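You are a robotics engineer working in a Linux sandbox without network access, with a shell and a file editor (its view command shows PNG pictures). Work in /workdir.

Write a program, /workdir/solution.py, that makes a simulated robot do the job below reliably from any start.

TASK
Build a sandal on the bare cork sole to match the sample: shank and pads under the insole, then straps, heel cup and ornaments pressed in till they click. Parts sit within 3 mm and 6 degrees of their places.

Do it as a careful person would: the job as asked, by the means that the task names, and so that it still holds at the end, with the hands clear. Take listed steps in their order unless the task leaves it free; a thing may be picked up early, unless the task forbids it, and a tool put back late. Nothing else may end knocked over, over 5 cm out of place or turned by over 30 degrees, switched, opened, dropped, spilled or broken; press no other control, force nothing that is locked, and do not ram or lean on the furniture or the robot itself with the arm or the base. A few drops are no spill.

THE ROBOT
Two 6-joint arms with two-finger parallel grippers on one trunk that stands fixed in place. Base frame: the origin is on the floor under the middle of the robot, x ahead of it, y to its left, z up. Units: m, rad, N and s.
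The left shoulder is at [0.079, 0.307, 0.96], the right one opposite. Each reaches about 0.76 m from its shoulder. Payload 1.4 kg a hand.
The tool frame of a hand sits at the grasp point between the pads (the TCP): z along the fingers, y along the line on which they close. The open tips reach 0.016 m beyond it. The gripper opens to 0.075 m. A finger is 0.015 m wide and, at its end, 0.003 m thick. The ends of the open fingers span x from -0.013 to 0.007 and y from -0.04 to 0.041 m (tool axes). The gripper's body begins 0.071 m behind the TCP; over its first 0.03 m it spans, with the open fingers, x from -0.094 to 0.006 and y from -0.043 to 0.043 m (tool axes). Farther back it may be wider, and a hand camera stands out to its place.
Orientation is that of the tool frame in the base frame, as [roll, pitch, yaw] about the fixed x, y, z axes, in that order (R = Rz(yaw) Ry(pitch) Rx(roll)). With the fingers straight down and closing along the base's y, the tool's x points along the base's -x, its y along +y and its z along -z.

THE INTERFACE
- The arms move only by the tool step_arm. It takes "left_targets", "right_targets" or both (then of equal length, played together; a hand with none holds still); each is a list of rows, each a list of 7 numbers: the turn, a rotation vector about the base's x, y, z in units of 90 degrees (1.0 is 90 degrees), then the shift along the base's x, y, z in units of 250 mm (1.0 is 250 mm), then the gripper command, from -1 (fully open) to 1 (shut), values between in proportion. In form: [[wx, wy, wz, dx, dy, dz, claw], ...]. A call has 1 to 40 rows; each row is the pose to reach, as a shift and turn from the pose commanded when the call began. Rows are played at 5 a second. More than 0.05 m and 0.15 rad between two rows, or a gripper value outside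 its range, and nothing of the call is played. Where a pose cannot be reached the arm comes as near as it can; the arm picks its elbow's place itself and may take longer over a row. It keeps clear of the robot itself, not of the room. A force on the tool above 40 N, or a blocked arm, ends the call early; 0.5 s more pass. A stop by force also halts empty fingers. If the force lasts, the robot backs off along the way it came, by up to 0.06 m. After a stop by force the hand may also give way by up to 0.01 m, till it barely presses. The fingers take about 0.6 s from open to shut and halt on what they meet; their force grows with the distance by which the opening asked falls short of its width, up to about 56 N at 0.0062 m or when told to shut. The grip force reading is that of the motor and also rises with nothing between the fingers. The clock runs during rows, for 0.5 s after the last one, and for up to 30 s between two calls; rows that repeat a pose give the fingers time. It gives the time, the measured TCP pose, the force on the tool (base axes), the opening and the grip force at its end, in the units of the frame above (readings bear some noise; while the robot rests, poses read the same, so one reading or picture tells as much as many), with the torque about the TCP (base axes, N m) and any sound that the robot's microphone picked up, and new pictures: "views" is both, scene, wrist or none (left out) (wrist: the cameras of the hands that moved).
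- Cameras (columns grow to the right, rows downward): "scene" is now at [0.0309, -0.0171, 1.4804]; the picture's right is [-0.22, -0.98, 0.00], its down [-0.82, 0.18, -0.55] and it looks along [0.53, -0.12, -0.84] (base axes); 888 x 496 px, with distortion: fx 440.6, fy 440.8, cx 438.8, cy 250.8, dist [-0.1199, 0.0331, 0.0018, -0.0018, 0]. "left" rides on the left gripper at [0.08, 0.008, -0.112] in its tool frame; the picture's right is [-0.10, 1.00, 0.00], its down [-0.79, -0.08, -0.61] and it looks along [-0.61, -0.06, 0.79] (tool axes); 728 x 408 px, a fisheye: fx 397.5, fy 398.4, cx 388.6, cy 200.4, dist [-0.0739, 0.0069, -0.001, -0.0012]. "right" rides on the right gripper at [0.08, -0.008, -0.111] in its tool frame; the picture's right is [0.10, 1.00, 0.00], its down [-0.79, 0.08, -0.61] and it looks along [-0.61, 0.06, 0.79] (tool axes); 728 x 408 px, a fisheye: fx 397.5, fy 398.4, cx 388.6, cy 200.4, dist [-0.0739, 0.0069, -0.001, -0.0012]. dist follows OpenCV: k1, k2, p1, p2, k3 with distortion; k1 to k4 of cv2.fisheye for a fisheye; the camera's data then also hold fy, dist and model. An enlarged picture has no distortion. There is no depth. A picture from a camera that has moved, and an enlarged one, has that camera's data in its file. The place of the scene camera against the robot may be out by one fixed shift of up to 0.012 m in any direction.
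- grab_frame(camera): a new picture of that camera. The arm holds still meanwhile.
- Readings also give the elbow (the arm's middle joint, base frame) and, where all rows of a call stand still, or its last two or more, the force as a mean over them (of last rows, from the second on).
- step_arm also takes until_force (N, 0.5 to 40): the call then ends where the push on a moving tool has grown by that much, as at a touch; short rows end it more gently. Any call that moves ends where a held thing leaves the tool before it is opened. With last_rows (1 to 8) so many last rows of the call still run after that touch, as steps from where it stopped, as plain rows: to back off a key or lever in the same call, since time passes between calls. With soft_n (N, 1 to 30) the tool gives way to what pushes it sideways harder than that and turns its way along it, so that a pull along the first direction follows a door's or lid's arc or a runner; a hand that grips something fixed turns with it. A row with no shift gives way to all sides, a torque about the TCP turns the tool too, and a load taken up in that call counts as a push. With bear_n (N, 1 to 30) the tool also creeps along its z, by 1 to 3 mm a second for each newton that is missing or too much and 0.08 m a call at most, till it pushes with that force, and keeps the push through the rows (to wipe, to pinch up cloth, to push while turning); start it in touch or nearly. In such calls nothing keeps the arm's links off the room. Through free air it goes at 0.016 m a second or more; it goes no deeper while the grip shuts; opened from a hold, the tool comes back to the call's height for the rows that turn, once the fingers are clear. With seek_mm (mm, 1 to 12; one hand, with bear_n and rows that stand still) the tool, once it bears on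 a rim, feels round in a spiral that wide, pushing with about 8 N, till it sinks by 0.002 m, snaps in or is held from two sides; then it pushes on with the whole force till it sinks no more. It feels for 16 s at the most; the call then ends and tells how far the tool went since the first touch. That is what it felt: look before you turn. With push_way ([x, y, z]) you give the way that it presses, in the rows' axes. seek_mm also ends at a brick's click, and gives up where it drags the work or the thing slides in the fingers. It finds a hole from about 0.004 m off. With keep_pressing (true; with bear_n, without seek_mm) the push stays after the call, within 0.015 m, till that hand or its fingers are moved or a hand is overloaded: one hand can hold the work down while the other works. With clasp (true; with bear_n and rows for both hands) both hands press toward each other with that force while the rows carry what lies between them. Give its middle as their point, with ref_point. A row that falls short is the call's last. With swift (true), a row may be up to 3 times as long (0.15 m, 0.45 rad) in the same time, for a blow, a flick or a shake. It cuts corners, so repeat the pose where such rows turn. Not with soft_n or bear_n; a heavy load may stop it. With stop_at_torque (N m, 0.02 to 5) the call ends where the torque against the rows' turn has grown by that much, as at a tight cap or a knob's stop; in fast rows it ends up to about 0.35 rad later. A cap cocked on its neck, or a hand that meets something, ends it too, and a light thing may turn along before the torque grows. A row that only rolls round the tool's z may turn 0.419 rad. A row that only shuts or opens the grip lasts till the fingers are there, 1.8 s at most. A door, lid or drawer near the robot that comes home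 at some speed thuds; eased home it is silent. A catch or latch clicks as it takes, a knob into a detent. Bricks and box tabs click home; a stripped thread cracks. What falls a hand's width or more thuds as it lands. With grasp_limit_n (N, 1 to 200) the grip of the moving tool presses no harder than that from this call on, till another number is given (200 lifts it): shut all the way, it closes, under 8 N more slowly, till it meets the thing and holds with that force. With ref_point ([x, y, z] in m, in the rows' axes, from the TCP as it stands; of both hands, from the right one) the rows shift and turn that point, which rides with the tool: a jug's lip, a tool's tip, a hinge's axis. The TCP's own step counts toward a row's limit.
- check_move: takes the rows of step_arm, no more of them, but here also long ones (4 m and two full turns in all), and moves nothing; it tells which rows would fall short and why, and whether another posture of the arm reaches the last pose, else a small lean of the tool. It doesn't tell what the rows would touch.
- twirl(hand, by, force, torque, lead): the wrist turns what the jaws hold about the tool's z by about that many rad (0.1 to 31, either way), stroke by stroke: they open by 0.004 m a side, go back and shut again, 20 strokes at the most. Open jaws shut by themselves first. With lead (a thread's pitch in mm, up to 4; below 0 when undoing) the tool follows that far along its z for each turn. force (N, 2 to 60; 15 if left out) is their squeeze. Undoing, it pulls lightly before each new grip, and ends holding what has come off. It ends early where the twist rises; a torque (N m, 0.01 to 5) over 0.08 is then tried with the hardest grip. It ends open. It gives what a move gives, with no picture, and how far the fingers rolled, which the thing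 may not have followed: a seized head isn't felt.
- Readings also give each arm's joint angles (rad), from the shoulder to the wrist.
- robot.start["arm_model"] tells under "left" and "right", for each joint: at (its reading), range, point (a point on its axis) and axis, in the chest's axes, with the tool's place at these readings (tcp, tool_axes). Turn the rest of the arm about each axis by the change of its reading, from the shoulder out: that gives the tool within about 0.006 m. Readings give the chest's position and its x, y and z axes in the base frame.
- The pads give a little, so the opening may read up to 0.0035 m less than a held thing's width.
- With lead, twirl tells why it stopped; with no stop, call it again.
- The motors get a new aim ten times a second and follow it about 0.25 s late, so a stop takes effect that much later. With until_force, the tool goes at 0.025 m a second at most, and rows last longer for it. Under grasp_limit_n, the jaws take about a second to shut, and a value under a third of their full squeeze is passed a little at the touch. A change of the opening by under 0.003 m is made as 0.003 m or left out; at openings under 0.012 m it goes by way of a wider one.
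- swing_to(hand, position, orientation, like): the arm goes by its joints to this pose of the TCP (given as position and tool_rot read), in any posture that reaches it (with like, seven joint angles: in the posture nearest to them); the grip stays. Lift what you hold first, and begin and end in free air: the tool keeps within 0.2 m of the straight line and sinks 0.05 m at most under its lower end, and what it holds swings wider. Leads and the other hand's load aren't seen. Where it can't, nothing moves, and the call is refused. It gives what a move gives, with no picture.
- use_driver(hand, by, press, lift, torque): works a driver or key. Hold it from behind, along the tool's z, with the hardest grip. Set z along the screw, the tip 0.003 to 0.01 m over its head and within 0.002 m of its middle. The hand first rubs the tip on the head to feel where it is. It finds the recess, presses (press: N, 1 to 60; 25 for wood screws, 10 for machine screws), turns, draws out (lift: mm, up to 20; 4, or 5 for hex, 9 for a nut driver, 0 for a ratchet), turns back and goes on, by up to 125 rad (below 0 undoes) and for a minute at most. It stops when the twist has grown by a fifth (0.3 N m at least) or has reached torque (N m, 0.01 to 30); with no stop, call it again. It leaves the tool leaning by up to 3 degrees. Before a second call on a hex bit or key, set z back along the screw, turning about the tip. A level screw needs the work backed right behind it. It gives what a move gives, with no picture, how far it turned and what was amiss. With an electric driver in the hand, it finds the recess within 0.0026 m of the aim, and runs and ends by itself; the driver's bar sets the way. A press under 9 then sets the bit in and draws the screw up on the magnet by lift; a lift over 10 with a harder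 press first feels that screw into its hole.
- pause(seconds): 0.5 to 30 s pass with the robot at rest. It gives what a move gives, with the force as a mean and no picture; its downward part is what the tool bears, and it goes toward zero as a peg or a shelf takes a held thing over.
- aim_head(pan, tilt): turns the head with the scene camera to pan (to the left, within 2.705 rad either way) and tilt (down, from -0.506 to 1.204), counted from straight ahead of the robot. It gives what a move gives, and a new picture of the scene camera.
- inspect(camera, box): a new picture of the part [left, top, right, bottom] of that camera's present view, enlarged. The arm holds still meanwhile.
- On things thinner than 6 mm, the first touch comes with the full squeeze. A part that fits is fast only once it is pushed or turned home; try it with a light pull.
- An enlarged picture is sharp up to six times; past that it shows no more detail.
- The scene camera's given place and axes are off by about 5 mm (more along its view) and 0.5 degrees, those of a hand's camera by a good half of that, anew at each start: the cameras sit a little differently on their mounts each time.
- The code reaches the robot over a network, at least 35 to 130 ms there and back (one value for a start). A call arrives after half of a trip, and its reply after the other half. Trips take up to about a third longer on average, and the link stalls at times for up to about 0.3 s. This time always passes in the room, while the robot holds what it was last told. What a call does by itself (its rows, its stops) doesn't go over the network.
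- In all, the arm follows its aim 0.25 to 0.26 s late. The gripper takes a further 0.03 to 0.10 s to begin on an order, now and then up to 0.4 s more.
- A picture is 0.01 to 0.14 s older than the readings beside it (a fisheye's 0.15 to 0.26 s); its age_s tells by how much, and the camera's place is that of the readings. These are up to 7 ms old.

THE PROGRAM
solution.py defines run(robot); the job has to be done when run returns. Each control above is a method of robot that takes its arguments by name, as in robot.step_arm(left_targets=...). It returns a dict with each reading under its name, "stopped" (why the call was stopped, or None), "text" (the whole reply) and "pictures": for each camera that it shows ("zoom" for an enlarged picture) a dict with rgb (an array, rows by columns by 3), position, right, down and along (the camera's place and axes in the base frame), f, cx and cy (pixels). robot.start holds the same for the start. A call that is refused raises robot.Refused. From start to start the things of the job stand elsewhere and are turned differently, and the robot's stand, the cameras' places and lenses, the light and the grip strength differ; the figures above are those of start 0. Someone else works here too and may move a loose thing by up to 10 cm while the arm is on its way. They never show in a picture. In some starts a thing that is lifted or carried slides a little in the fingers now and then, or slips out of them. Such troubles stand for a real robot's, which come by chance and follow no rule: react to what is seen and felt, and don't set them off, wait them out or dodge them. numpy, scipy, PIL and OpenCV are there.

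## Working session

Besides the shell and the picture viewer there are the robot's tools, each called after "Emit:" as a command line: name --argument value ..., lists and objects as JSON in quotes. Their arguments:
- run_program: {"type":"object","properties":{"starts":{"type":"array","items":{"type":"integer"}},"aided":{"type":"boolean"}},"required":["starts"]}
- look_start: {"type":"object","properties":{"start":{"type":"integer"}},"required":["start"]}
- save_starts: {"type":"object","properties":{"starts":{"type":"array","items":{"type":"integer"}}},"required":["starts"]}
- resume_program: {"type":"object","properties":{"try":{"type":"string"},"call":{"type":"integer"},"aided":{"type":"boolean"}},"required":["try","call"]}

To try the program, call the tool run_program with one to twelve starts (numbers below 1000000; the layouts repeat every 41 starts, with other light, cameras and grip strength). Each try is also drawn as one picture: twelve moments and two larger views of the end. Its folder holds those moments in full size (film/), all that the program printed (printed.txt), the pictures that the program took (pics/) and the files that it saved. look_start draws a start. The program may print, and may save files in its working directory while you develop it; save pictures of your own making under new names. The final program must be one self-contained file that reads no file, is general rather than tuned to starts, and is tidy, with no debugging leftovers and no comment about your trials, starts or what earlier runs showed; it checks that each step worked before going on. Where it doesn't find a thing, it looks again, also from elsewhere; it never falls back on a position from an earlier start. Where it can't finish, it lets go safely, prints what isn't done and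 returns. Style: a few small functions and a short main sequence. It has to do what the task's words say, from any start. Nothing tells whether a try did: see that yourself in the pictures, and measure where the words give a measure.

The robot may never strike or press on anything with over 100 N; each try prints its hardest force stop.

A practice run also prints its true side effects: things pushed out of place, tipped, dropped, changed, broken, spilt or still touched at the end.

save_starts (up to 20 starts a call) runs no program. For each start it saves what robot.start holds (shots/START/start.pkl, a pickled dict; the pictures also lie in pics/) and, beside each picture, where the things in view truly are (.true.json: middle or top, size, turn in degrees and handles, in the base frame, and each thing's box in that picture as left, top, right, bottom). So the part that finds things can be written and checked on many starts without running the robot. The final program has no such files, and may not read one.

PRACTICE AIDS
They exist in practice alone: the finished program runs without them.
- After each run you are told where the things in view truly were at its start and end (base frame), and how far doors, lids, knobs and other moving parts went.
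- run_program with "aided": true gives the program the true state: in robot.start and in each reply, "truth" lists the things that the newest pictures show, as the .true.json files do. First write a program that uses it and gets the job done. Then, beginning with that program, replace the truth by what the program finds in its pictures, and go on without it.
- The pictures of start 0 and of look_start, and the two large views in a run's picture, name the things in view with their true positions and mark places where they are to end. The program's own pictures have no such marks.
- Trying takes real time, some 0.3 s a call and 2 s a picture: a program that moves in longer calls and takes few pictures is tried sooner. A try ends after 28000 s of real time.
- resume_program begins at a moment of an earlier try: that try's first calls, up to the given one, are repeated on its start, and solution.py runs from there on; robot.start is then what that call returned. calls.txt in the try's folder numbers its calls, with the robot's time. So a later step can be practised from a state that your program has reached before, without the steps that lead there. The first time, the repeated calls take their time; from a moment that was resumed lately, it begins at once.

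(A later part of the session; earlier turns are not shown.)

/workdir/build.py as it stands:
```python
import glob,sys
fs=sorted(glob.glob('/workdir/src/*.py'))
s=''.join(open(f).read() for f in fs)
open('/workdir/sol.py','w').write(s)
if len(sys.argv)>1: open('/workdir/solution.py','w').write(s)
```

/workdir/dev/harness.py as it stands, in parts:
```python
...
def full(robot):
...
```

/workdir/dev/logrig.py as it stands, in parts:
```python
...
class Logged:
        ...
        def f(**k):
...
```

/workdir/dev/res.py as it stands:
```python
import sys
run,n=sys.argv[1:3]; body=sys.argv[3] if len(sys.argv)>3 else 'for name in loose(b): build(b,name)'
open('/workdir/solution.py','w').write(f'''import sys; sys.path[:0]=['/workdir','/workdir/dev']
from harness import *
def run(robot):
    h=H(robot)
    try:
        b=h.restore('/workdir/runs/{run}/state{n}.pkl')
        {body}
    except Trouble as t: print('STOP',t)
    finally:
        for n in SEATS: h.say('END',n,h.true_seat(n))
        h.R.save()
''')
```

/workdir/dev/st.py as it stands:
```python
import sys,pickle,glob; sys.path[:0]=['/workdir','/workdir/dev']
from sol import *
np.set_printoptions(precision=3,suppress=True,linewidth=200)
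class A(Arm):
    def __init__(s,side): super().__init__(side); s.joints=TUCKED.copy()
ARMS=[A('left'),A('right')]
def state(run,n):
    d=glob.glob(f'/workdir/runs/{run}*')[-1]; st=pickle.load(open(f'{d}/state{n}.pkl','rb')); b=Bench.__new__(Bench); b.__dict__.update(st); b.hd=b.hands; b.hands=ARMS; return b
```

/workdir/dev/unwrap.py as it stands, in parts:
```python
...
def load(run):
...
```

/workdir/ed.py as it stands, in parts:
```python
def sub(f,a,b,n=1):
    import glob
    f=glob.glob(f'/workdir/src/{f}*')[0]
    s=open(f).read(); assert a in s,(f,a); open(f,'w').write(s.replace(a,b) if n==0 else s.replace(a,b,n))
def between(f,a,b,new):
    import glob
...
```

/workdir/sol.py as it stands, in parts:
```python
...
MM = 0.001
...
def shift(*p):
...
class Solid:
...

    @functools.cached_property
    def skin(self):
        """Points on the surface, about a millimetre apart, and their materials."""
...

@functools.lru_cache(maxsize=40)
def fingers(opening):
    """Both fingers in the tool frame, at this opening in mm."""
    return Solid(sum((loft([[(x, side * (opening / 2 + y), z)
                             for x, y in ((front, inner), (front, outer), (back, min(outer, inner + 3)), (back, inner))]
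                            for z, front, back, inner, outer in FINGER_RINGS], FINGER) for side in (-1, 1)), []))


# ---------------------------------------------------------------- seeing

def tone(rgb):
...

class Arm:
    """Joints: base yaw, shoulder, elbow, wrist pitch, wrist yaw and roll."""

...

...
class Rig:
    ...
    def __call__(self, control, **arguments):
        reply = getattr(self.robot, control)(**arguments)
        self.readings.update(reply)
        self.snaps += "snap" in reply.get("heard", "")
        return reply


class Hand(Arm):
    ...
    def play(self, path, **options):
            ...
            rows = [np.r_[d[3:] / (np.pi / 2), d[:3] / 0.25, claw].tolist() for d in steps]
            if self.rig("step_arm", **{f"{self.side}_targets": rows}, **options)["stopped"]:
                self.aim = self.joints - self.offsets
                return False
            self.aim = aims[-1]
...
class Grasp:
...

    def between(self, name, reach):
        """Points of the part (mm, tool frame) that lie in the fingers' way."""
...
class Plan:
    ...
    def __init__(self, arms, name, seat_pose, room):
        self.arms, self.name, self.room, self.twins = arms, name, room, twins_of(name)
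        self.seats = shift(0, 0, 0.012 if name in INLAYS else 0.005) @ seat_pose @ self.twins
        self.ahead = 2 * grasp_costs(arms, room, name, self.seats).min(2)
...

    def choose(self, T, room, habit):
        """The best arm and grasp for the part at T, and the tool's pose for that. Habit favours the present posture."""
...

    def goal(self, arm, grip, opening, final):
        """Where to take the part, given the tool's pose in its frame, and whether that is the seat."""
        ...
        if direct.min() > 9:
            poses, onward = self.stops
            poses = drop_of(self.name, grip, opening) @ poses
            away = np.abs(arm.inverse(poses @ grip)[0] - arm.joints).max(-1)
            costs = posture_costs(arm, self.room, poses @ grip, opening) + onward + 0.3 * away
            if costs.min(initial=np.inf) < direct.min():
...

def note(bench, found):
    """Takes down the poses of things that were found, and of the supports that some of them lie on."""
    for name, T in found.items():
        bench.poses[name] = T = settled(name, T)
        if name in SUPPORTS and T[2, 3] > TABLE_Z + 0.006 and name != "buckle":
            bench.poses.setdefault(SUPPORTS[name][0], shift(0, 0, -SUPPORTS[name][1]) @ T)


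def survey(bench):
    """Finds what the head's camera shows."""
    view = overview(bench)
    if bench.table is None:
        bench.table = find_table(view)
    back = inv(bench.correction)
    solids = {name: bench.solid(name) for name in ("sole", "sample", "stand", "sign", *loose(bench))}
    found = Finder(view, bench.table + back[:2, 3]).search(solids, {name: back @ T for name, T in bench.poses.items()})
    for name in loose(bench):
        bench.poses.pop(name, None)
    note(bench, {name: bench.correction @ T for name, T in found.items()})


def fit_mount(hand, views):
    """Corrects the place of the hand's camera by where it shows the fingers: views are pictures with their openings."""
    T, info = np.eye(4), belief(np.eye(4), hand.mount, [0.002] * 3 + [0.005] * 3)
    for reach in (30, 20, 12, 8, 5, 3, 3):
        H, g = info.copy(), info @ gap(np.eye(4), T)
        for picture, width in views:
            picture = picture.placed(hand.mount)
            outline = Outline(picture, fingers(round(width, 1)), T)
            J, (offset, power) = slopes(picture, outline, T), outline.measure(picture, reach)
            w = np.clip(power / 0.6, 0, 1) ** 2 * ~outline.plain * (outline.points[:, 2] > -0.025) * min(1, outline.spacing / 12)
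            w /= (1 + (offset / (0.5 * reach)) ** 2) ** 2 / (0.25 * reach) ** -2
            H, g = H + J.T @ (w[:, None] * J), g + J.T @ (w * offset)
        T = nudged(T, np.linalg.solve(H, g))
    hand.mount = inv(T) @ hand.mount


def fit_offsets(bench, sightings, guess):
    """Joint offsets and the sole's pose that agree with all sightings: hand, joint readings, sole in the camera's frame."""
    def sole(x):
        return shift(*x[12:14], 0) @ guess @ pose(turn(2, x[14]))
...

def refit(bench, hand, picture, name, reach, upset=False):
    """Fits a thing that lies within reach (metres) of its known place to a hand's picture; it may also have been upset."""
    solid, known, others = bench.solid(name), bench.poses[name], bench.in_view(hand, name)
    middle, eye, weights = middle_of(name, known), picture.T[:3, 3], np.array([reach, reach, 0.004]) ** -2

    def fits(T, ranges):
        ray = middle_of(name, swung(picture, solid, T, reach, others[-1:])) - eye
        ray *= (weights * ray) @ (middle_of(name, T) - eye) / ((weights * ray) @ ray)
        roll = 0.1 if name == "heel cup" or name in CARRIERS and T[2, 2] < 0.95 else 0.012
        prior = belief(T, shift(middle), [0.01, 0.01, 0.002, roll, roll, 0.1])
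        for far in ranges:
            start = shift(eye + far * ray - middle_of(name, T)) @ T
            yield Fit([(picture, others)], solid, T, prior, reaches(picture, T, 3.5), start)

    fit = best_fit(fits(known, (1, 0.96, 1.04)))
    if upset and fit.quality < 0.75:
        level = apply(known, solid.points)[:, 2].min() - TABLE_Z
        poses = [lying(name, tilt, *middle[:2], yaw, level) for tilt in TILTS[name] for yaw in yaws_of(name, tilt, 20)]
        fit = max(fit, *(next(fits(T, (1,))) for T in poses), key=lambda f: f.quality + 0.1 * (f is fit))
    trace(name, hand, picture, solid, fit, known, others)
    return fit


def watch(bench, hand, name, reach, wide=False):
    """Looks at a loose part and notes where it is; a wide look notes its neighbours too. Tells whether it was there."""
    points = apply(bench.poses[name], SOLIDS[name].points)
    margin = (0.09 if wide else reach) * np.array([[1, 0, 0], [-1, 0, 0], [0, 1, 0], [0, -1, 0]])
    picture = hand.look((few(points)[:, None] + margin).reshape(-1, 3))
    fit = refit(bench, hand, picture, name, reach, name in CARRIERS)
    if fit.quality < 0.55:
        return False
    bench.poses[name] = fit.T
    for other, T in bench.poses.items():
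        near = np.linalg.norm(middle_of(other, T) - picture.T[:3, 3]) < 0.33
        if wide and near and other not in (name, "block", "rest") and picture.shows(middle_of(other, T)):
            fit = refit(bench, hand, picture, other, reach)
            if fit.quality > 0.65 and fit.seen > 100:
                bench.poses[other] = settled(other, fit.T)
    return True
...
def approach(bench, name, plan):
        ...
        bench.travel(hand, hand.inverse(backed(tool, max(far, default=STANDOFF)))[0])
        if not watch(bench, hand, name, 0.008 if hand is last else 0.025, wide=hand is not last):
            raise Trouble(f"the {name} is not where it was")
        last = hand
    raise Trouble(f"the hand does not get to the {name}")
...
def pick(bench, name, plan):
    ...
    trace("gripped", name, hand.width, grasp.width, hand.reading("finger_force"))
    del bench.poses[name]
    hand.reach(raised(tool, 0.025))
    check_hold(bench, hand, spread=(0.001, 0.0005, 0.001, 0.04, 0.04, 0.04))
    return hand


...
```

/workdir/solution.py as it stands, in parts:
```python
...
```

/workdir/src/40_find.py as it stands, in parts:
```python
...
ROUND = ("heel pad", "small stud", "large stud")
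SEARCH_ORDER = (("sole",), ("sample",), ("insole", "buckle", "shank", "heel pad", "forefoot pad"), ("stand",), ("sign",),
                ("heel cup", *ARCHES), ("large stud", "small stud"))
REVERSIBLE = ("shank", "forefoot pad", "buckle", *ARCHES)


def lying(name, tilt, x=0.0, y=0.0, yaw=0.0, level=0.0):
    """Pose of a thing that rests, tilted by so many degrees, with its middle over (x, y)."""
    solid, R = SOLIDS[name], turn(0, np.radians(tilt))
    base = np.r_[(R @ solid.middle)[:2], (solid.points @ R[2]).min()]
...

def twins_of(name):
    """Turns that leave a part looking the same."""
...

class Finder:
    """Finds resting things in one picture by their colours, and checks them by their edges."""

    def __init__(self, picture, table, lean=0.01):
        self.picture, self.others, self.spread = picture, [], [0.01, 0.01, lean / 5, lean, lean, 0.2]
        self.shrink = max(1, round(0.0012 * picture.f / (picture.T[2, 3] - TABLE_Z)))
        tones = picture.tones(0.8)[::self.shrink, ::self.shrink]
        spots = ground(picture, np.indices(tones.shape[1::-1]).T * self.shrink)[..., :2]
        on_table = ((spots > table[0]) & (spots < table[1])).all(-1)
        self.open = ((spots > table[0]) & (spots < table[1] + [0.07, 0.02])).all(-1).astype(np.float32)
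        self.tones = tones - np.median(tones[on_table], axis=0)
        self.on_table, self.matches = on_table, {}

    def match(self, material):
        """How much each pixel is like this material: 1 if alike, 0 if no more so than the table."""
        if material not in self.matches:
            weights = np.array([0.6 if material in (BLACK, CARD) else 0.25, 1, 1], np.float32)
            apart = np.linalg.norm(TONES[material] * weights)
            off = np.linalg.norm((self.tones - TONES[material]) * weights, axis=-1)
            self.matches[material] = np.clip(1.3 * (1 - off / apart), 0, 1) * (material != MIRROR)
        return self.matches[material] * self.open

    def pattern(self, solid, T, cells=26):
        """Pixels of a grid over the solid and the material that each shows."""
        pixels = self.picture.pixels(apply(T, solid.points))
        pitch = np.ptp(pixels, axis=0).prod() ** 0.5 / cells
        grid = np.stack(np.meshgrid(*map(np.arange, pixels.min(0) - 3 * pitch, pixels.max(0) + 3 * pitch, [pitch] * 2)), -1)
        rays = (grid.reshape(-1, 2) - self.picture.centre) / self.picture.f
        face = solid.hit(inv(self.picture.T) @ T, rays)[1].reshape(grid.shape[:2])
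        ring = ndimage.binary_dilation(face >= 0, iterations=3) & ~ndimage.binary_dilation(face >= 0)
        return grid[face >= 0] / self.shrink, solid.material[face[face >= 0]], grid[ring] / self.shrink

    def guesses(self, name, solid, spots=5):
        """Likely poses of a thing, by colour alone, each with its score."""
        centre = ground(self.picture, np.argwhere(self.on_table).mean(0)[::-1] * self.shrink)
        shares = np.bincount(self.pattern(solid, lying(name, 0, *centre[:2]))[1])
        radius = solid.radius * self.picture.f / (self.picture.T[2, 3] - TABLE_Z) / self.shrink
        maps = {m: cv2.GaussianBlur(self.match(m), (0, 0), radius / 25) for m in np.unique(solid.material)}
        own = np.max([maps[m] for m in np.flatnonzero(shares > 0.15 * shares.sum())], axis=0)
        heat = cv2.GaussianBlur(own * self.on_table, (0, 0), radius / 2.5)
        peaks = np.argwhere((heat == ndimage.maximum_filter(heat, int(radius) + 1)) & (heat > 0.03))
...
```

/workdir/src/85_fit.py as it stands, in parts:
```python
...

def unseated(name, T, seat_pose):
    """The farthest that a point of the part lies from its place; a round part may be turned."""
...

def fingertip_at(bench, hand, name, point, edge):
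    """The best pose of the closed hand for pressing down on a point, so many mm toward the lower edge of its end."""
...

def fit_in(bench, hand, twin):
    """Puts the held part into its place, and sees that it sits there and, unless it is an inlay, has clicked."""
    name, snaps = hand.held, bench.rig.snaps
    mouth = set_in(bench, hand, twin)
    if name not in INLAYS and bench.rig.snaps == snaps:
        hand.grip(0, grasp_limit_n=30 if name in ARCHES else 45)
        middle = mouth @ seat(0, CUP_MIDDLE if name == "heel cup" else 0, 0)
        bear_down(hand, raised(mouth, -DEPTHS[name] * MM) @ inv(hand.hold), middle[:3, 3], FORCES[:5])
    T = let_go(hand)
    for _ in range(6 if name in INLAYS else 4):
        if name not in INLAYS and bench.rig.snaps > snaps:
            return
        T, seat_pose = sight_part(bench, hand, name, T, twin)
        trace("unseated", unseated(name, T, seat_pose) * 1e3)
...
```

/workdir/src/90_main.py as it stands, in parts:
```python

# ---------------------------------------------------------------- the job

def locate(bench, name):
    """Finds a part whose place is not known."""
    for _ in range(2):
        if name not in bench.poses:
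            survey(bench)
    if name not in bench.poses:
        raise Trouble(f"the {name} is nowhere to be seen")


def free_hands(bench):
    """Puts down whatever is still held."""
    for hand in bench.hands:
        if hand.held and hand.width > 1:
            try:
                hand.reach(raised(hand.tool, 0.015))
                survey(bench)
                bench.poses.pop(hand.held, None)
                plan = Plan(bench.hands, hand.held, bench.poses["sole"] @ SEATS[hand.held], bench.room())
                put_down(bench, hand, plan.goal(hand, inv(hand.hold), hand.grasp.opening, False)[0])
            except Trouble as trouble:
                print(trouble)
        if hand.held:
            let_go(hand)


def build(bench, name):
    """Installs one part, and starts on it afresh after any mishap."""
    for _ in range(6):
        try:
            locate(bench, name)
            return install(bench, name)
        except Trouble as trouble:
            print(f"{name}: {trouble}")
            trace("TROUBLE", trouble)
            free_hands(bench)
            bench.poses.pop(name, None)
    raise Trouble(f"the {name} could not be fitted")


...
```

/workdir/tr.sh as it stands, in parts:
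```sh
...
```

View /workdir/v/m.png

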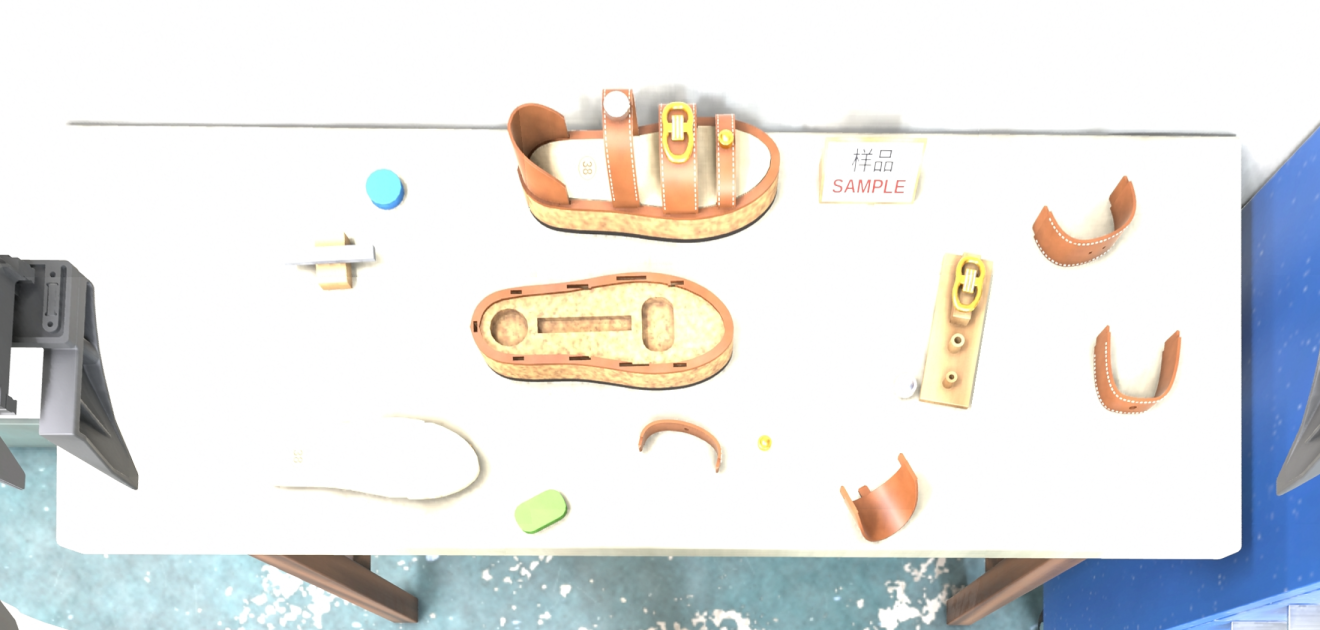

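```bash
cd /workdir/dev; timeout 500 python3 tf.py 7 2>&1 | tail -3; python3 - <<'E'
import sys; sys.path[:0]=['/workdir','/workdir/dev']
from sol import *
import pickle
np.set_printoptions(precision=2,suppress=True)
for s in (7,2):
    d,T,tr=pickle.load(open(f'/workdir/v/top_{s}.pkl','rb')); v=Picture(d,T); tab=find_table(v); F=Finder(v,tab)
    t=tr['cork sole']; P=lying('sole',0,*t['centre'][:2],np.radians(t['yaw'])); P=swung(v,SOLIDS['sole'],P,0.02); fit=F.check(SOLIDS['sole'],P); print(fit.quality,tab)
    ins,m,ring=F.pattern(SOLIDS['sole'],fit.T,80)
    for k in np.unique(m): print(k,np.median(sample(F.tones,ins[m==k][None])[0],0),TONES[k])
E
```

```text
7 [ 0.244 -0.52   0.664  0.68 ] 20 s sole 0.91/0 | sample 0.59/2 | insole 0.02/-1 !! | buckle 0.38/10 !! | shank 0.02/-1 !! | heel pad 0.62/5 | forefoot 0.95/2 | stand 0.43/10 !! | sign 0.00/-1 !! | heel cup 0.63/5 | toe stra 0.88/5 | wide str 0.72/9 !! | instep s 0.72/8 !! | large st 0.03/-1 !! | small st 0.69/6
0.9460122699386503 [[ 0.24 -0.52]
 [ 0.66  0.68]]
1 [-0.1   0.38  0.25] [-0.26  0.52  0.21]
2 [-0.03  0.01  0.23] [-0.12  0.29  0.21]
3 [-0.08  0.23  0.26] [-0.2   0.29  0.2 ]
4 [-0.29  0.1   0.1 ] [-0.47  0.1   0.02]
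13 [-0.25  0.44  0.31] [-0.41  0.52  0.29]
0.9660811629315567 [[ 0.27 -0.6 ]
 [ 0.69  0.6 ]]
1 [-0.22  0.5   0.19] [-0.26  0.52  0.21]
2 [-0.1   0.29  0.21] [-0.12  0.29  0.21]
3 [-0.17  0.29  0.19] [-0.2   0.29  0.2 ]
4 [-0.43  0.09  0.02] [-0.47  0.1   0.02]
13 [-0.39  0.51  0.28] [-0.41  0.52  0.29]
```

```bash
cd /workdir; cp -r src src_046; python3 - <<'E'
from ed import *
# ---- finding
sub('40','SEARCH_ORDER = (("sole",), ("sample",), ("insole"','SEARCH_ORDER = (("sole", "sample"), ("insole"')
sub('40','REVERSIBLE = ("shank", "forefoot pad", "buckle", *ARCHES)','REVERSIBLE = ("shank", "forefoot pad", "buckle", *ARCHES)\nPROPS = [np.eye(3), *turn(0, [-0.45, 0.45]), *turn(1, [-0.45, 0.45])]')
sub('40','''def lying(name, tilt, x=0.0, y=0.0, yaw=0.0, level=0.0):
    """Pose of a thing that rests, tilted by so many degrees, with its middle over (x, y)."""
    solid, R = SOLIDS[name], turn(0, np.radians(tilt))''','''def lying(name, tilt, x=0.0, y=0.0, yaw=0.0, level=0.0, prop=PROPS[0]):
    """Pose of a thing that rests, tilted by so many degrees and perhaps propped up, with its middle over (x, y)."""
    solid, R = SOLIDS[name], prop @ turn(0, np.radians(tilt))''')
sub('40','def twins_of(name):','''def perched(name, T):
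    """Whether a part lies on or against another thing."""
    heights = np.sort(apply(np.array([T, settled(name, T)]), SOLIDS[name].points)[..., 2])
    return np.abs(heights[0] - heights[1]).max() > 0.007


def twins_of(name):''')
between('40','class Finder',None,'''class Finder:
    """Finds resting things in one picture by their colours, and checks them by their edges."""

    def __init__(self, picture, table, known=()):
        self.picture, self.others, self.close = picture, [], bool(known)
        self.shrink = max(1, round(0.0012 * picture.f / (picture.T[2, 3] - TABLE_Z)))
        tones = picture.tones(0.8)[::self.shrink, ::self.shrink]
        spots = ground(picture, np.indices(tones.shape[1::-1]).T * self.shrink)[..., :2]
        self.on_table = ((spots > table[0]) & (spots < table[1])).all(-1)
        self.open = ((spots > table[0]) & (spots < table[1] + [0.07, 0.02])).all(-1)
        self.shown, self.level = np.full(self.open.shape, TABLE, np.uint8), np.zeros(self.open.shape)
        for solid, T in known:
            self.explain(solid, T)
        self.tones, self.unlike = tones - np.median(tones[self.on_table & self.open], axis=0), {}
        if self.close:
            near = {m: ndimage.binary_dilation(self.shown == m, iterations=3) for m in np.unique(self.shown)}
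            expected = np.any([where & ((self.match(m) > 0.55) | (m == FINGER)) for m, where in near.items()], 0)
            self.open |= (self.shown != TABLE) & ~expected

    def match(self, material):
        """How much each pixel is like this material: 1 if alike, 0 if no more so than the table."""
        if material not in self.unlike:
            weights = np.array([0.6 if material in (BLACK, CARD) else 0.25, 1, 1], np.float32)
            apart = np.linalg.norm(TONES[material] * weights) if material not in (TABLE, MIRROR) else np.float32(1e-6)
            self.unlike[material] = np.linalg.norm((self.tones - TONES[material]) * weights, axis=-1) / apart
        return np.clip(1.3 * (1 - self.unlike[material]), 0, 1)

    def pattern(self, solid, T, cells=26):
        """Pixels of a grid over the solid and the material that each shows, and pixels all round it."""
        pixels = self.picture.pixels(apply(T, solid.points))
        pitch = np.ptp(pixels, axis=0).prod() ** 0.5 / cells
        grid = np.stack(np.meshgrid(*map(np.arange, pixels.min(0) - 3 * pitch, pixels.max(0) + 3 * pitch, [pitch] * 2)), -1)
        rays = (grid.reshape(-1, 2) - self.picture.centre) / self.picture.f
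        face = solid.hit(inv(self.picture.T) @ T, rays)[1].reshape(grid.shape[:2])
        ring = ndimage.binary_dilation(face >= 0, iterations=3) & ~ndimage.binary_dilation(face >= 0)
        return grid[face >= 0] / self.shrink, solid.material[face[face >= 0]], grid[ring] / self.shrink

    def poses_at(self, name, peak):
        """Poses in which a thing may lie at this place in the picture."""
        level = self.level[tuple(slice(max(0, i - 6), i + 7) for i in peak)].max() * self.close
        tilts = TILTS.get(name, (0,)) if self.close or name not in CARRIERS else (0,)
        for tilt, prop in itertools.product(tilts, PROPS if level and name in (*UPPERS, "shank") else PROPS[:1]):
            height = middle_of(name, lying(name, tilt, level=level or levels_of(name)[0], prop=prop))[2]
            x, y, _ = ground(self.picture, peak[::-1] * self.shrink, height)
            yield from (lying(name, tilt, x, y, yaw, level or levels_of(name)[0], prop) for yaw in yaws_of(name, tilt, 12))

    def guesses(self, name, solid):
        """Likely poses of a thing, by colour alone, each with its score."""
        centre = ground(self.picture, np.argwhere(self.on_table).mean(0)[::-1] * self.shrink)
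        shares = np.bincount(self.pattern(solid, lying(name, 0, *centre[:2]))[1])
        radius = solid.radius * self.picture.f / (self.picture.T[2, 3] - TABLE_Z) / self.shrink
        maps = {m: cv2.GaussianBlur(self.match(m) * self.open, (0, 0), radius / 25) for m in np.unique(solid.material)}
        own = np.max([maps[m] for m in np.flatnonzero(shares > 0.15 * shares.sum())], axis=0)
        heat = cv2.GaussianBlur(own * self.on_table, (0, 0), radius / 2.5)
        peaks = np.argwhere((heat == ndimage.maximum_filter(heat, int(radius) + 1)) & (heat > 0.03))
        steps = np.linspace(-0.6, 0.6, 17) * radius
        shifts = np.stack(np.meshgrid(steps, steps), -1).reshape(-1, 1, 2)
        for peak in sorted(peaks, key=lambda p: -heat[tuple(p)])[:3 if self.close else 5]:
            for T in self.poses_at(name, peak):
                inside, materials, ring = self.pattern(solid, T)
                score = sum(sample(maps[m], inside[materials == m] + shifts).sum(1) for m in np.unique(materials))
                score = (score - 0.7 * sample(own, ring + shifts).sum(1)) / len(inside)
                middle = middle_of(name, T)
                spot = ground(self.picture, (peak[::-1] + shifts[score.argmax(), 0]) * self.shrink, middle[2])
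                yield score.max(), shift(spot - middle) @ T

    def check(self, name, solid, guess):
        height, lean = (0.01, 0.2) if perched(name, guess) else (0.002, 0.01)
        prior = belief(guess, shift(middle_of(name, guess)), [0.01, 0.01, height, lean, lean, 0.2])
        return Fit([(self.picture, self.others)], solid, guess, prior, (12, 8, 5, 3), count=250)

    def find(self, name, solid, last):
        """A score from 0 to 1 and the best pose for a thing, which may still be where it was last."""
        fits = [] if last is None else [(1, self.check(name, solid, last))]
        if not fits or fits[0][1].quality < 0.65:
            guesses = sorted(self.guesses(name, solid), key=lambda guess: -guess[0])[:12 if self.close else 5]
            fits += [(min(1, score / 0.5), self.check(name, solid, T)) for score, T in guesses]
        return max(((share * fit.quality * (fit.seen > 60), fit.T) for share, fit in fits), key=lambda f: f[0], default=(0, None))

    def search(self, solids, last):
        """Poses of those things that the picture shows, the large and the plainest first."""
        poses = {}
        for group in SEARCH_ORDER:
            found = {name: self.find(name, solids[name], last.get(name)) for name in group if name in solids}
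            while found and max(score for score, _ in found.values()) > 0.35:
                name = max(found, key=lambda n: found[n][0])
                poses[name] = found.pop(name)[1]
                self.explain(solids[name], poses[name])
                for other, (_, T) in found.items():
                    if T is not None and np.linalg.norm(middle_of(other, T) - middle_of(name, poses[name])) < 0.05:
                        found[other] = self.find(other, solids[other], last.get(other))
            if "sole" in found and "sole" in last:
                self.explain(solids["sole"], last["sole"])
        return poses

    def explain(self, solid, T):
        """Leaves the pixels of a thing that was found out of further searches, and notes what they should show."""
        self.others.append((solid, T))
        points, materials = apply(T, solid.skin[0]), solid.skin[1]
        order = np.argsort(-points @ self.picture.T[:3, 2])
        order = order[self.picture.shows(points[order], self.shrink)]
        where = tuple(np.rint(self.picture.pixels(points[order]) / self.shrink).astype(int).T[::-1] * 1)
        self.shown[where], self.level[where] = materials[order], (points[order, 2] - TABLE_Z) * (materials[order] != FINGER)
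        self.open &= cv2.dilate(self.shown, np.ones((4, 4), np.uint8)) == TABLE
''')
E
grep -n "rint(self.picture.pixels" src/40_find.py
```

```text
198:        where = tuple(np.rint(self.picture.pixels(points[order]) / self.shrink).astype(int).T[::-1] * 1)
```

```bash
cd /workdir; python3 - <<'E'
from ed import *
sub('40','.astype(int).T[::-1] * 1)','.astype(int).T[::-1])')
sub('40','self.open |= (self.shown != TABLE) & ~expected','self.open |= ndimage.binary_dilation(self.shown != TABLE, iterations=2) & ~expected')
between('20','@functools.lru_cache(maxsize=40)',None,'''@functools.lru_cache(maxsize=40)
def fingers(opening):
    """Both fingers and the gripper's body in the tool frame, at this opening in mm."""
    faces = prism(oblong(100, 86, -44), -90, -63, FINGER)
    for side in (-1, 1):
        faces += loft([[(x, side * (opening / 2 + y), z)
                        for x, y in ((front, inner), (front, outer), (back, min(outer, inner + 3)), (back, inner))]
                       for z, front, back, inner, outer in FINGER_RINGS], FINGER)
    return Solid(faces)
''')
# ---- arm
sub('50','''        reply = getattr(self.robot, control)(**arguments)
''','''        try:
            reply = getattr(self.robot, control)(**arguments)
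        except self.robot.Refused as refusal:
            raise Trouble(f"the robot refused: {refusal}") from refusal
''')
sub('50','''            if self.rig("step_arm", **{f"{self.side}_targets": rows}, **options)["stopped"]:
                self.aim = self.joints - self.offsets
''','''            if stop := self.rig("step_arm", **{f"{self.side}_targets": rows}, **options)["stopped"]:
                self.aim = self.joints - self.offsets
                if "left the tool" in stop:
                    raise Trouble("it slipped out of the fingers")
''')
# ---- plan
between('60','    def choose','    def goal','''    def options(self, T, room, habit, askew):
        """The best of the ways to take the part at T: its whole cost, its own share of that, arm, grasp and tool pose."""
        grasps, rest = grasps_of(self.name), T if perched(self.name, T) else settled(self.name, T)
        tools = np.array([(rest @ self.twins[:, None] @ grasp.entries(askew)).reshape(-1, 4, 4) for grasp in grasps])
        openings = [min(OPEN, grasp.opening + 8 * askew) for grasp in grasps]
        own = np.array([[grasp.cost + 4 * askew + posture_costs(arm, room, *way) for grasp, *way in zip(grasps, tools, openings)]
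                        for arm in self.arms])
        if (own + self.ahead[..., None]).min() > 10.5:
            self.consider_stops()
        tools = T @ inv(rest) @ tools
        away = [np.abs(arm.inverse(backed(tools, STANDOFF))[0] - arm.joints).max(-1) for arm in self.arms]
        costs = own + self.ahead[..., None] + habit * np.minimum(away, 0.6)
        a, g, k = np.unravel_index(costs.argmin(), costs.shape)
        grasp = copy.copy(grasps[g])
        grasp.opening = openings[g]
        return costs[a, g, k], own[a, g, k], self.arms[a], grasp, tools[g, k]

    def choose(self, T, room, habit):
        """The best arm and grasp for the part at T, and the tool's pose for that. Habit favours the present posture."""
        best = self.options(T, room, habit, False)
        if best[1] > 12 or np.isinf(best[0]):
            best = min(best, self.options(T, room, habit, True), key=lambda option: option[0])
        if np.isinf(best[0]):
            raise Trouble(f"no hand can get at the {self.name}")
        return best[2:]

''')
between('60','    @functools.cached_property\n    def stops','    def options','''    def consider_stops(self):
        """Works out in which poses the part can be put down, and the cost from each onward."""
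        if self.stops is None:
            places, twins = free_places(self.name, self.room), self.twins[::max(1, len(self.twins) // 12)]
            self.stops = (places[:, None] @ twins).reshape(-1, 4, 4)
            costs = grasp_costs(self.arms, self.room, self.name, self.stops, dropped=True)
            for _ in range(3):
                onward = (costs + self.ahead[..., None]).min((0, 1)).reshape(-1, len(twins)).min(1)
                self.onward = 6 + np.repeat(onward, len(twins))
                self.ahead = np.minimum(self.ahead, (costs + self.onward).min(2, initial=np.inf))

''')
sub('60','self.arms, self.name, self.room, self.twins = arms, name, room, twins_of(name)','self.arms, self.name, self.room, self.twins = arms, name, room, twins_of(name)\n        self.stops = self.onward = None')
sub('60','''            poses, onward = self.stops
            poses = drop_of(self.name, grip, opening) @ poses''','''            self.consider_stops()
            poses = drop_of(self.name, grip, opening) @ self.stops''')
sub('60','opening) + onward + 0.3 * away','opening) + self.onward + 0.3 * away')
sub('60','    def between(self, name, reach):','''    def entries(self, askew):
        """Poses of the tool in which to shut the fingers: a thin part turns into line when it is pinched askew."""
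        angles = np.array([-0.42, -0.21, 0.21, 0.42]) * min(1, 10 / self.width)
        turns = np.r_[turn(0, angles), turn(2, angles)] if askew else np.eye(3)[None]
        return self.T @ shift(0, 0, 0.013) @ pose(turns) @ shift(0, 0, -0.013)

    def between(self, name, reach):''')
# ---- bench
between('70','def note','def fit_mount','''def note(bench, found):
    """Takes down the poses of things that were found, and of the supports that some of them lie on."""
    for name, T in found.items():
        if perched(name, T):
            bench.poses[name] = T
            continue
        bench.poses[name] = T = settled(name, T)
        if name in SUPPORTS and T[2, 3] > TABLE_Z + 0.006 and name != "buckle":
            bench.poses.setdefault(SUPPORTS[name][0], raised(T, -SUPPORTS[name][1]))


def wanted(bench):
    """The solids of all things that should be on the table."""
    held = [hand.held for hand in bench.hands]
    return {name: bench.solid(name) for name in ("sole", "sample", "stand", "sign", *loose(bench)) if name not in held}


def survey(bench):
    """Finds what the head's camera shows; what has not moved keeps the place that is known for it."""
    view = overview(bench)
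    if bench.table is None:
        bench.table = find_table(view)
    back = inv(bench.correction)
    found = Finder(view, bench.table + back[:2, 3]).search(wanted(bench), {name: back @ T for name, T in bench.poses.items()})
    for name, T in found.items():
        if name not in bench.poses or unseated(name, bench.correction @ T, bench.poses[name]) > 0.012:
            note(bench, {name: bench.correction @ T})


def scan(bench, spot):
    """Looks down on a spot with a hand's camera for things that are missing, also on top of others."""
    room = bench.room()
    ways = [(unit(spot - (hand.forward(joints) @ hand.mount)[:3, 3])[2], hand, joints)
            for hand in bench.hands for joints in viewpoints(hand, room, spot, 0.25, 0.33, 0.12)]
    if ways:
        _, hand, joints = min(ways, key=lambda way: way[0])
        hand.opening = OPEN
        bench.travel(hand, joints)
        picture = hand.look(spot + level(oblong(0.3, 0.3), 0))
        review(bench, hand, picture, list(bench.poses), 0.025)
        missing = {name: solid for name, solid in wanted(bench).items() if name not in bench.poses}
        found = Finder(picture, bench.table, bench.in_view(hand)).search(missing, {})
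        trace("scan", spot * 100, {n: (middle_of(n, T) * 1e3).round() for n, T in found.items()})
        note(bench, found)


''')
between('70','def refit','def watch','''def refit(bench, hand, picture, name, reach, upset=False):
    """Fits a thing that lies within reach (metres) of its known place to a hand's picture; it may also have been upset."""
    solid, known, others = bench.solid(name), bench.poses[name], bench.in_view(hand, name)
    middle, eye, aloft = middle_of(name, known), picture.T[:3, 3], perched(name, known)
    height = 0.005 if aloft else 0.002
    weights = np.array([reach, reach, 2 * height]) ** -2

    def fits(T, ranges):
        ray = middle_of(name, swung(picture, solid, T, reach, others[-1:])) - eye
        ray *= (weights * ray) @ (middle_of(name, T) - eye) / ((weights * ray) @ ray)
        roll = 0.15 if aloft else 0.1 if name == "heel cup" or name in CARRIERS and T[2, 2] < 0.95 else 0.012
        prior = belief(T, shift(middle), [0.01, 0.01, height, roll, roll, 0.1])
        for far in ranges:
            start = shift(eye + far * ray - middle_of(name, T)) @ T
            yield Fit([(picture, others)], solid, T, prior, reaches(picture, T, 3.5), start)

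    fit = best_fit(fits(known, (1, 0.96, 1.04)))
    if upset and fit.quality < 0.75 and (aloft or name in CARRIERS):
        floor = apply(known, solid.points)[:, 2].min() - TABLE_Z
        poses = [lying(name, tilt, *middle[:2], yaw, floor) for tilt in TILTS[name] for yaw in yaws_of(name, tilt, 20)] \\
            if name in CARRIERS else []
        poses += [shift(middle) @ pose(prop) @ shift(-middle) @ known for prop in PROPS[1:] if aloft]
        fit = max(fit, *(next(fits(T, (1,))) for T in poses), key=lambda f: f.quality + 0.1 * (f is fit))
    trace(name, hand, picture, solid, fit, known, others)
    return fit


def review(bench, hand, picture, names, reach):
    """Corrects the places of those of these things that a hand's picture shows."""
    for name in names:
        middle = middle_of(name, bench.poses[name])
        if name not in ("block", "rest") and picture.shows(middle) and np.linalg.norm(middle - picture.T[:3, 3]) < 0.38:
            fit = refit(bench, hand, picture, name, reach)
            if fit.quality > 0.65 and fit.seen > 100:
                note(bench, {name: fit.T})


''')
between('70','    fit = refit(bench, hand, picture, name, reach, name in CARRIERS)',None,'''    fit = refit(bench, hand, picture, name, reach, upset=True)
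    if fit.quality < 0.55:
        raise Trouble(f"the {name} is not where it was")
    bench.poses[name] = fit.T
    if wide:
        review(bench, hand, picture, [other for other in bench.poses if other != name], reach)
''')
sub('70','a wide look notes its neighbours too. Tells whether it was there.','a wide look notes its neighbours too.')
sub('80','''        if not watch(bench, hand, name, 0.008 if hand is last else 0.025, wide=hand is not last):
            raise Trouble(f"the {name} is not where it was")
''','''        watch(bench, hand, name, 0.008 if hand is last else 0.025, wide=hand is not last)
''')
sub('80','''    del bench.poses[name]
    hand.reach(raised(tool, 0.025))
    check_hold(bench, hand, spread=(0.001, 0.0005, 0.001, 0.04, 0.04, 0.04))
    return hand
''','''    place = bench.poses.pop(name)
    hand.reach(raised(tool, 0.025))
    try:
        check_hold(bench, hand, spread=(0.001, 0.0005, 0.001, 0.04, 0.04, 0.04))
    except Trouble:
        hand.reach(raised(tool, 0.002), free=False)
        let_go(hand)
        bench.poses[name] = place
        raise
    return hand
''')
# move unseated to the finder section
s=open('src/85_fit.py').read(); i=s.index('def unseated'); j=s.index('def fingertip_at'); u=s[i:j]; open('src/85_fit.py','w').write(s[:i]+s[j:])
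sub('40','def twins_of(name):',u+'def twins_of(name):')
between('85','def fit_in','    T = let_go(hand)','''def fit_in(bench, hand, twin):
    """Puts the held part into its place, and sees that it sits there and, unless it is an inlay, has clicked."""
    name, snaps = hand.held, bench.rig.snaps
    try:
        mouth = set_in(bench, hand, twin)
        if name not in INLAYS and bench.rig.snaps == snaps:
            hand.grip(0, grasp_limit_n=30 if name in ARCHES else 45)
            middle = mouth @ seat(0, CUP_MIDDLE if name == "heel cup" else 0, 0)
            bear_down(hand, raised(mouth, -DEPTHS[name] * MM) @ inv(hand.hold), middle[:3, 3], FORCES[:5])
    except Trouble:
        if bench.rig.snaps == snaps:
            raise
''')
open('src/90_main.py','w').write('''

# ---------------------------------------------------------------- the job

def locate(bench, name, near=None, overall=True):
    """Finds a thing: close to where it was last, then from the head, then all over the table with the hands' cameras."""
    if near is not None and name not in bench.poses:
        scan(bench, np.r_[np.clip(near[:2, 3], bench.table[0] + 0.05, bench.table[1] - 0.05), TABLE_Z])
    if overall and name not in bench.poses:
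        survey(bench)
    grid = [np.r_[bench.table[0] + (x, y), TABLE_Z] for y in np.linspace(0.14, 1.06, 6) for x in (0.1, 0.3)]
    neighbour = bench.poses.get(SUPPORTS.get(name, ("stand",))[0]) if near is None else near
    for spot in sorted(grid, key=lambda spot: 0 if neighbour is None else np.linalg.norm(spot - neighbour[:3, 3])):
        if name not in bench.poses:
            scan(bench, spot)
    if name not in bench.poses:
        raise Trouble(f"the {name} is nowhere to be seen")


def free_hands(bench):
    """Puts down whatever is still held."""
    for hand in bench.hands:
        name = hand.held
        if name:
            try:
                hand.grip(0)
                if hand.width > 1:
                    hand.reach(raised(hand.tool, 0.015))
                    survey(bench)
                    plan = Plan(bench.hands, name, bench.poses["sole"] @ SEATS[name], bench.room())
                    put_down(bench, hand, plan.goal(hand, inv(hand.hold), hand.grasp.opening, False)[0])
            except MISHAPS as trouble:
                print(f"{name}: {trouble}")
        if hand.held:
            bench.poses[name] = hand.tool @ hand.hold
            with contextlib.suppress(Trouble):
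                let_go(hand)


def build(bench, name):
    """Installs one part, and starts on it afresh after any mishap."""
    last = None
    for tries in range(8):
        try:
            locate(bench, name, last, overall=tries % 3 != 2)
            return install(bench, name)
        except MISHAPS as trouble:
            print(f"{name}: {trouble}")
            trace("TROUBLE", trouble)
            if "nowhere" in str(trouble) and tries > 1:
                break
            free_hands(bench)
            last = bench.poses.pop(name, last)
    raise Trouble(f"the {name} could not be fitted")


def prepare(bench):
    """Learns where the table and all things are, and where the hands truly are."""
    for hand in bench.hands:
        hand.synchronise()
    survey(bench)
    locate(bench, "sole")
    calibrate(bench)
    for name in wanted(bench):
        with contextlib.suppress(Trouble):
            locate(bench, name, overall=False)


def run(robot):
    bench = Bench(robot)
    try:
        prepare(bench)
        for name in SEATS:
            build(bench, name)
    except MISHAPS as trouble:
        print(f"Stopped: {trouble}. Not fitted: {', '.join(loose(bench))}.")
    for hand in bench.hands:
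        with contextlib.suppress(*MISHAPS):
            bench.park(hand)
''')
sub('50','''class Arm:''','''MISHAPS = (Trouble, ValueError, IndexError, cv2.error)


class Arm:''')
E
python3 build.py; sed -i 's/pl.stops/pl.consider_stops()/' dev/*.py; python3 - <<'E'
import sys; sys.path[:0]=['/workdir','/workdir/dev']
from st import *
import time
b=state('048',297); n='instep strap'; T=b.poses[n]
room=b.room(n); pl=Plan(ARMS,n,b.poses['sole']@SEATS[n],room); t=time.time()
for ask in(False,True):
    o=pl.options(T,room,0,ask); print(o[0],o[1],o[2].side,o[3].opening,o[4][:3],time.time()-t)
E
grep -n "Refused" dev/logrig.py
```

```text
inf inf left 34 [[-0.594  0.     0.805  0.642]
 [ 0.805  0.     0.594 -0.307]
 [-0.     1.    -0.     0.753]] 2.293588638305664
14.385481430324548 5.8456261110912 right 24 [[ 0.041 -0.927  0.372  0.616]
 [-0.73   0.227  0.645 -0.269]
 [-0.682 -0.298 -0.668  0.771]] 2.4428515434265137
7:        s._r=robot; s.start=robot.start; s.Refused=robot.Refused; s.log=[dict(robot.start,n=0,call='start',args={})]; s.notes=[]
```

```bash
cd /workdir; python3 dev/res.py 047_start3 48 'build(b,"shank"); build(b,"heel pad")'
```

```text
(no output)
```

Emit:
resume_program --try "047_start3" --call 48 --aided true

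```text
start 3: the program ran to its end; ended at 204 s after 49 calls; force stops 0; side effects: none; picture: runs/049_start3/film.png
truly, at the start (base frame, m): cork sole middle [0.476, 0.166, 0.757], turned 178.0 degrees; shoe shank middle [0.53, 0.484, 0.755], turned -173.0 degrees; heel pad middle [0.478, 0.376, 0.744], turned -152.0 degrees; forefoot pad middle [0.651, 0.325, 0.744], turned 135.0 degrees; leather insole middle [0.33, 0.388, 0.756], turned 178.0 degrees; heel cup middle [0.504, -0.032, 0.763], turned 7.0 degrees; toe strap middle [0.355, 0.108, 0.749], turned 164.0 degrees; wide strap middle [0.356, 0.201, 0.757], turned -176.0 degrees; instep strap middle [0.398, -0.244, 0.753], turned -48.0 degrees; small dome stud middle [0.503, -0.273, 0.747], turned -101.0 degrees; sandal buckle middle [0.515, -0.116, 0.762], turned -171.0 degrees; large dome stud middle [0.333, -0.119, 0.747], turned -137.0 degrees; insole rest middle [0.331, 0.389, 0.747], turned -92.0 degrees; ornament stand middle [0.478, -0.121, 0.749], turned -81.0 degrees; finished sandal middle [0.603, 0.153, 0.795], turned 179.0 degrees; shank block middle [0.53, 0.484, 0.746], turned -83.0 degrees
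truly, at the end (base frame, m): cork sole middle [0.476, 0.166, 0.757], turned 178.0 degrees; shoe shank middle [0.478, 0.184, 0.768], turned -2.0 degrees; heel pad middle [0.48, 0.257, 0.766], turned -176.0 degrees; forefoot pad middle [0.651, 0.325, 0.744], turned 135.0 degrees; leather insole middle [0.33, 0.388, 0.756], turned 178.0 degrees; heel cup middle [0.504, -0.032, 0.763], turned 7.0 degrees; toe strap middle [0.355, 0.108, 0.749], turned 164.0 degrees; wide strap middle [0.356, 0.201, 0.757], turned -176.0 degrees; instep strap middle [0.398, -0.244, 0.753], turned -48.0 degrees; small dome stud middle [0.503, -0.273, 0.747], turned -101.0 degrees; sandal buckle middle [0.515, -0.116, 0.762], turned -171.0 degrees; large dome stud middle [0.333, -0.119, 0.747], turned -137.0 degrees; finished sandal middle [0.603, 0.153, 0.795], turned 179.0 degrees; shank block middle [0.53, 0.484, 0.746], turned -83.0 degrees; vacuum flask middle [0.4, -0.62, 1.086], turned 0.0 degrees; sample sign middle [0.64, -0.055, 0.765], turned -90.0 degrees
```

```bash
cd /workdir; ./tr.sh | grep -v -E "END|aim|sole|hold"| cut -c1-150 | head -50
```

```text
/workdir/runs/049_start3
[5] shank l q 0.99 n 500 [5.4 -1.1 0.9 0.4 0.1 -1.6]
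[5] heel pad l q 0.95 n 274 [1.5 -0.9 -0.8 0.2 0 -0.1]
[5] forefoot pad l q 0.00 n 0 [0 0 0 0 0 0]
[7] shank l q 0.96 n 500 [0.7 -1.5 0 0.5 0 -0.1]
[8] at grasp [-0.1 -0.2 0 4.1 -0.1 0.5]
[9] gripped shank 13.0 13.999999999985999 26.0
[20] down [-0.5 0.5 -0.5 0 0.6 0.2] TRUE [-0.2 0.9 -2.1] yaw 0.0 tilt 2
[24] part shank l q 0.99 n 473 [-0.1 -0.4 0.9 -0.3 0.8 0.1]
[24] unseated 0.41998114503102874
[24] BUILT shank TRUE [0.8 0.9 -0.1] yaw 0.0 tilt 0
[24] CHECKPOINT shank t 166.3 wall 32
[26] heel pad l q 0.95 n 500 [0.5 0.1 -2.3 0 0 2.3]
[28] heel pad l q 0.91 n 500 [0.5 -0.5 1.8 0.4 0.2 2.4]
[29] at grasp [1.6 -0.6 0.1 3.2 1.3 -0.8]
[30] gripped heel pad 33.9 35.700000097981246 17.3
[37] touch [-2.8 -1.5 0 1.2 0.1 -0.2] stretch [1.1 0.1 -1.8] TRUE [-2.8 -21.4 -0.6] yaw 6.0 tilt 1
[45] down [-0.7 -0.4 -1.2 -0.3 0.5 -0.4] TRUE [0.2 -0.4 -1.6] yaw 6.0 tilt 4
[49] part heel pad l q 0.89 n 416 [0 0.2 0.9 0.5 0.5 -0.1]
[49] unseated 0.6122568504287964
[49] BUILT heel pad TRUE [0.2 0.6 -0.6] yaw 6.0 tilt 0
[49] CHECKPOINT heel pad t 203.5 wall 67
```

```bash
cd /workdir; python3 dev/res.py 047_start3 48 'l=b.hands[0]; [x.synchronise() for x in b.hands]; b.poses.pop("shank"); l.opening=0; l.reach(raised(l.tool,.02)); locate(b,"shank",l.tool); h.compare(); build(b,"shank")'
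```

```text
(no output)
```

Emit:
resume_program --try "047_start3" --call 61 --aided true

```text
start 3: the program ran to its end; ended at 196 s after 26 calls; force stops 0; side effects: none; picture: runs/050_start3/film.png
truly, at the start (base frame, m): cork sole middle [0.476, 0.166, 0.757], turned 178.0 degrees; shoe shank middle [0.53, 0.484, 0.755], turned -173.0 degrees; heel pad middle [0.478, 0.376, 0.744], turned -152.0 degrees; forefoot pad middle [0.651, 0.325, 0.744], turned 135.0 degrees; leather insole middle [0.33, 0.388, 0.756], turned 178.0 degrees; heel cup middle [0.504, -0.032, 0.763], turned 7.0 degrees; toe strap middle [0.355, 0.108, 0.749], turned 164.0 degrees; wide strap middle [0.356, 0.201, 0.757], turned -176.0 degrees; instep strap middle [0.398, -0.244, 0.753], turned -48.0 degrees; small dome stud middle [0.503, -0.273, 0.747], turned -101.0 degrees; sandal buckle middle [0.515, -0.116, 0.762], turned -171.0 degrees; large dome stud middle [0.333, -0.119, 0.747], turned -137.0 degrees; insole rest middle [0.331, 0.389, 0.747], turned -92.0 degrees; ornament stand middle [0.478, -0.121, 0.749], turned -81.0 degrees; finished sandal middle [0.603, 0.153, 0.795], turned 179.0 degrees; shank block middle [0.53, 0.484, 0.746], turned -83.0 degrees
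truly, at the end (base frame, m): cork sole middle [0.476, 0.166, 0.757], turned 178.0 degrees; shoe shank middle [0.479, 0.183, 0.768], turned -2.0 degrees; heel pad middle [0.478, 0.376, 0.744], turned -152.0 degrees; forefoot pad middle [0.651, 0.325, 0.744], turned 135.0 degrees; leather insole middle [0.33, 0.388, 0.756], turned 178.0 degrees; heel cup middle [0.504, -0.032, 0.763], turned 7.0 degrees; toe strap middle [0.355, 0.108, 0.749], turned 164.0 degrees; wide strap middle [0.356, 0.201, 0.757], turned -176.0 degrees; instep strap middle [0.398, -0.244, 0.753], turned -48.0 degrees; small dome stud middle [0.503, -0.273, 0.747], turned -101.0 degrees; sandal buckle middle [0.515, -0.116, 0.762], turned -171.0 degrees; large dome stud middle [0.333, -0.119, 0.747], turned -137.0 degrees; finished sandal middle [0.603, 0.153, 0.795], turned 179.0 degrees; sample sign middle [0.64, -0.055, 0.765], turned -90.0 degrees; ornament stand middle [0.478, -0.121, 0.749], turned -81.0 degrees; shank block middle [0.53, 0.484, 0.746], turned -83.0 degrees
```

```bash
cd /workdir; ./tr.sh | grep -v -E "END|aim|\] sole l|hold"| cut -c1-250 | head -50; python3 mont.py v/m.png 3 0.7 $(ls runs/050*/f*.jpg | head -6)
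```

```text
/workdir/runs/050_start3
[5] sample l q 0.84 n 175 [-0.7 -3.7 -0.6 0 0.2 -1.4]
[5] heel pad l q 0.93 n 219 [2.5 -2.1 -0.5 0.2 0 0.2]
[5] insole l q 0.53 n 150 [5.3 6.2 -0.7 0.1 -0.3 -1 ]
[5] forefoot pad l q 0.00 n 0 [0 0 0 0 0 0]
[5] wide strap l q 0.91 n 425 [-1.3 2.3 -0.9 -0.2 0.1 -1.4]
[5] toe strap l q 0.75 n 427 [-4 2.8 -1 -0.1 0.2 -1.5]
[5] scan [48.4 17.8 74 ] {'shank': array([483., 177., 779])}
[5] sole [8.4 -10.6 0 ] sample [8.5 -14.6 -0.6] heel p [13.8 -10.2 0.5] insole [6.7 -10.5 0 ] forefo [11.4 -9.5 0.5] block [11.1 -7.2 0 ] buckle [11.3 -13 0.3] instep [9.
[8] shank l q 0.96 n 500 [0.9 -0.8 -2.4 -4.2 -0.6 -0.2]
[8] wide strap l q 0.80 n 396 [0.8 -1.6 -1 -0.3 0.3 -0.1]
[8] toe strap l q 0.90 n 305 [1.1 -1.2 -0.1 -0.1 0.2 -0.6]
[10] shank l q 0.92 n 500 [0.4 1.3 -0.2 -0.5 0 0.1]
[11] at grasp [0.4 0 0.2 0.8 -0.3 1.2]
[12] gripped shank 12.8 13.999999999985999 26.7
[22] down [-0.3 0.1 -1.6 0.1 0.8 0 ] TRUE [-0.2 -0.1 -3.1] yaw 0.0 tilt 5
[26] part shank l q 1.00 n 457 [-0.1 0.2 0.3 0.1 -0.2 0.3]
[26] unseated 0.3251222206509479
[26] BUILT shank TRUE [0.8 -0.1 -0.1] yaw 0.0 tilt 0
[26] CHECKPOINT shank t 196.2 wall 32
```

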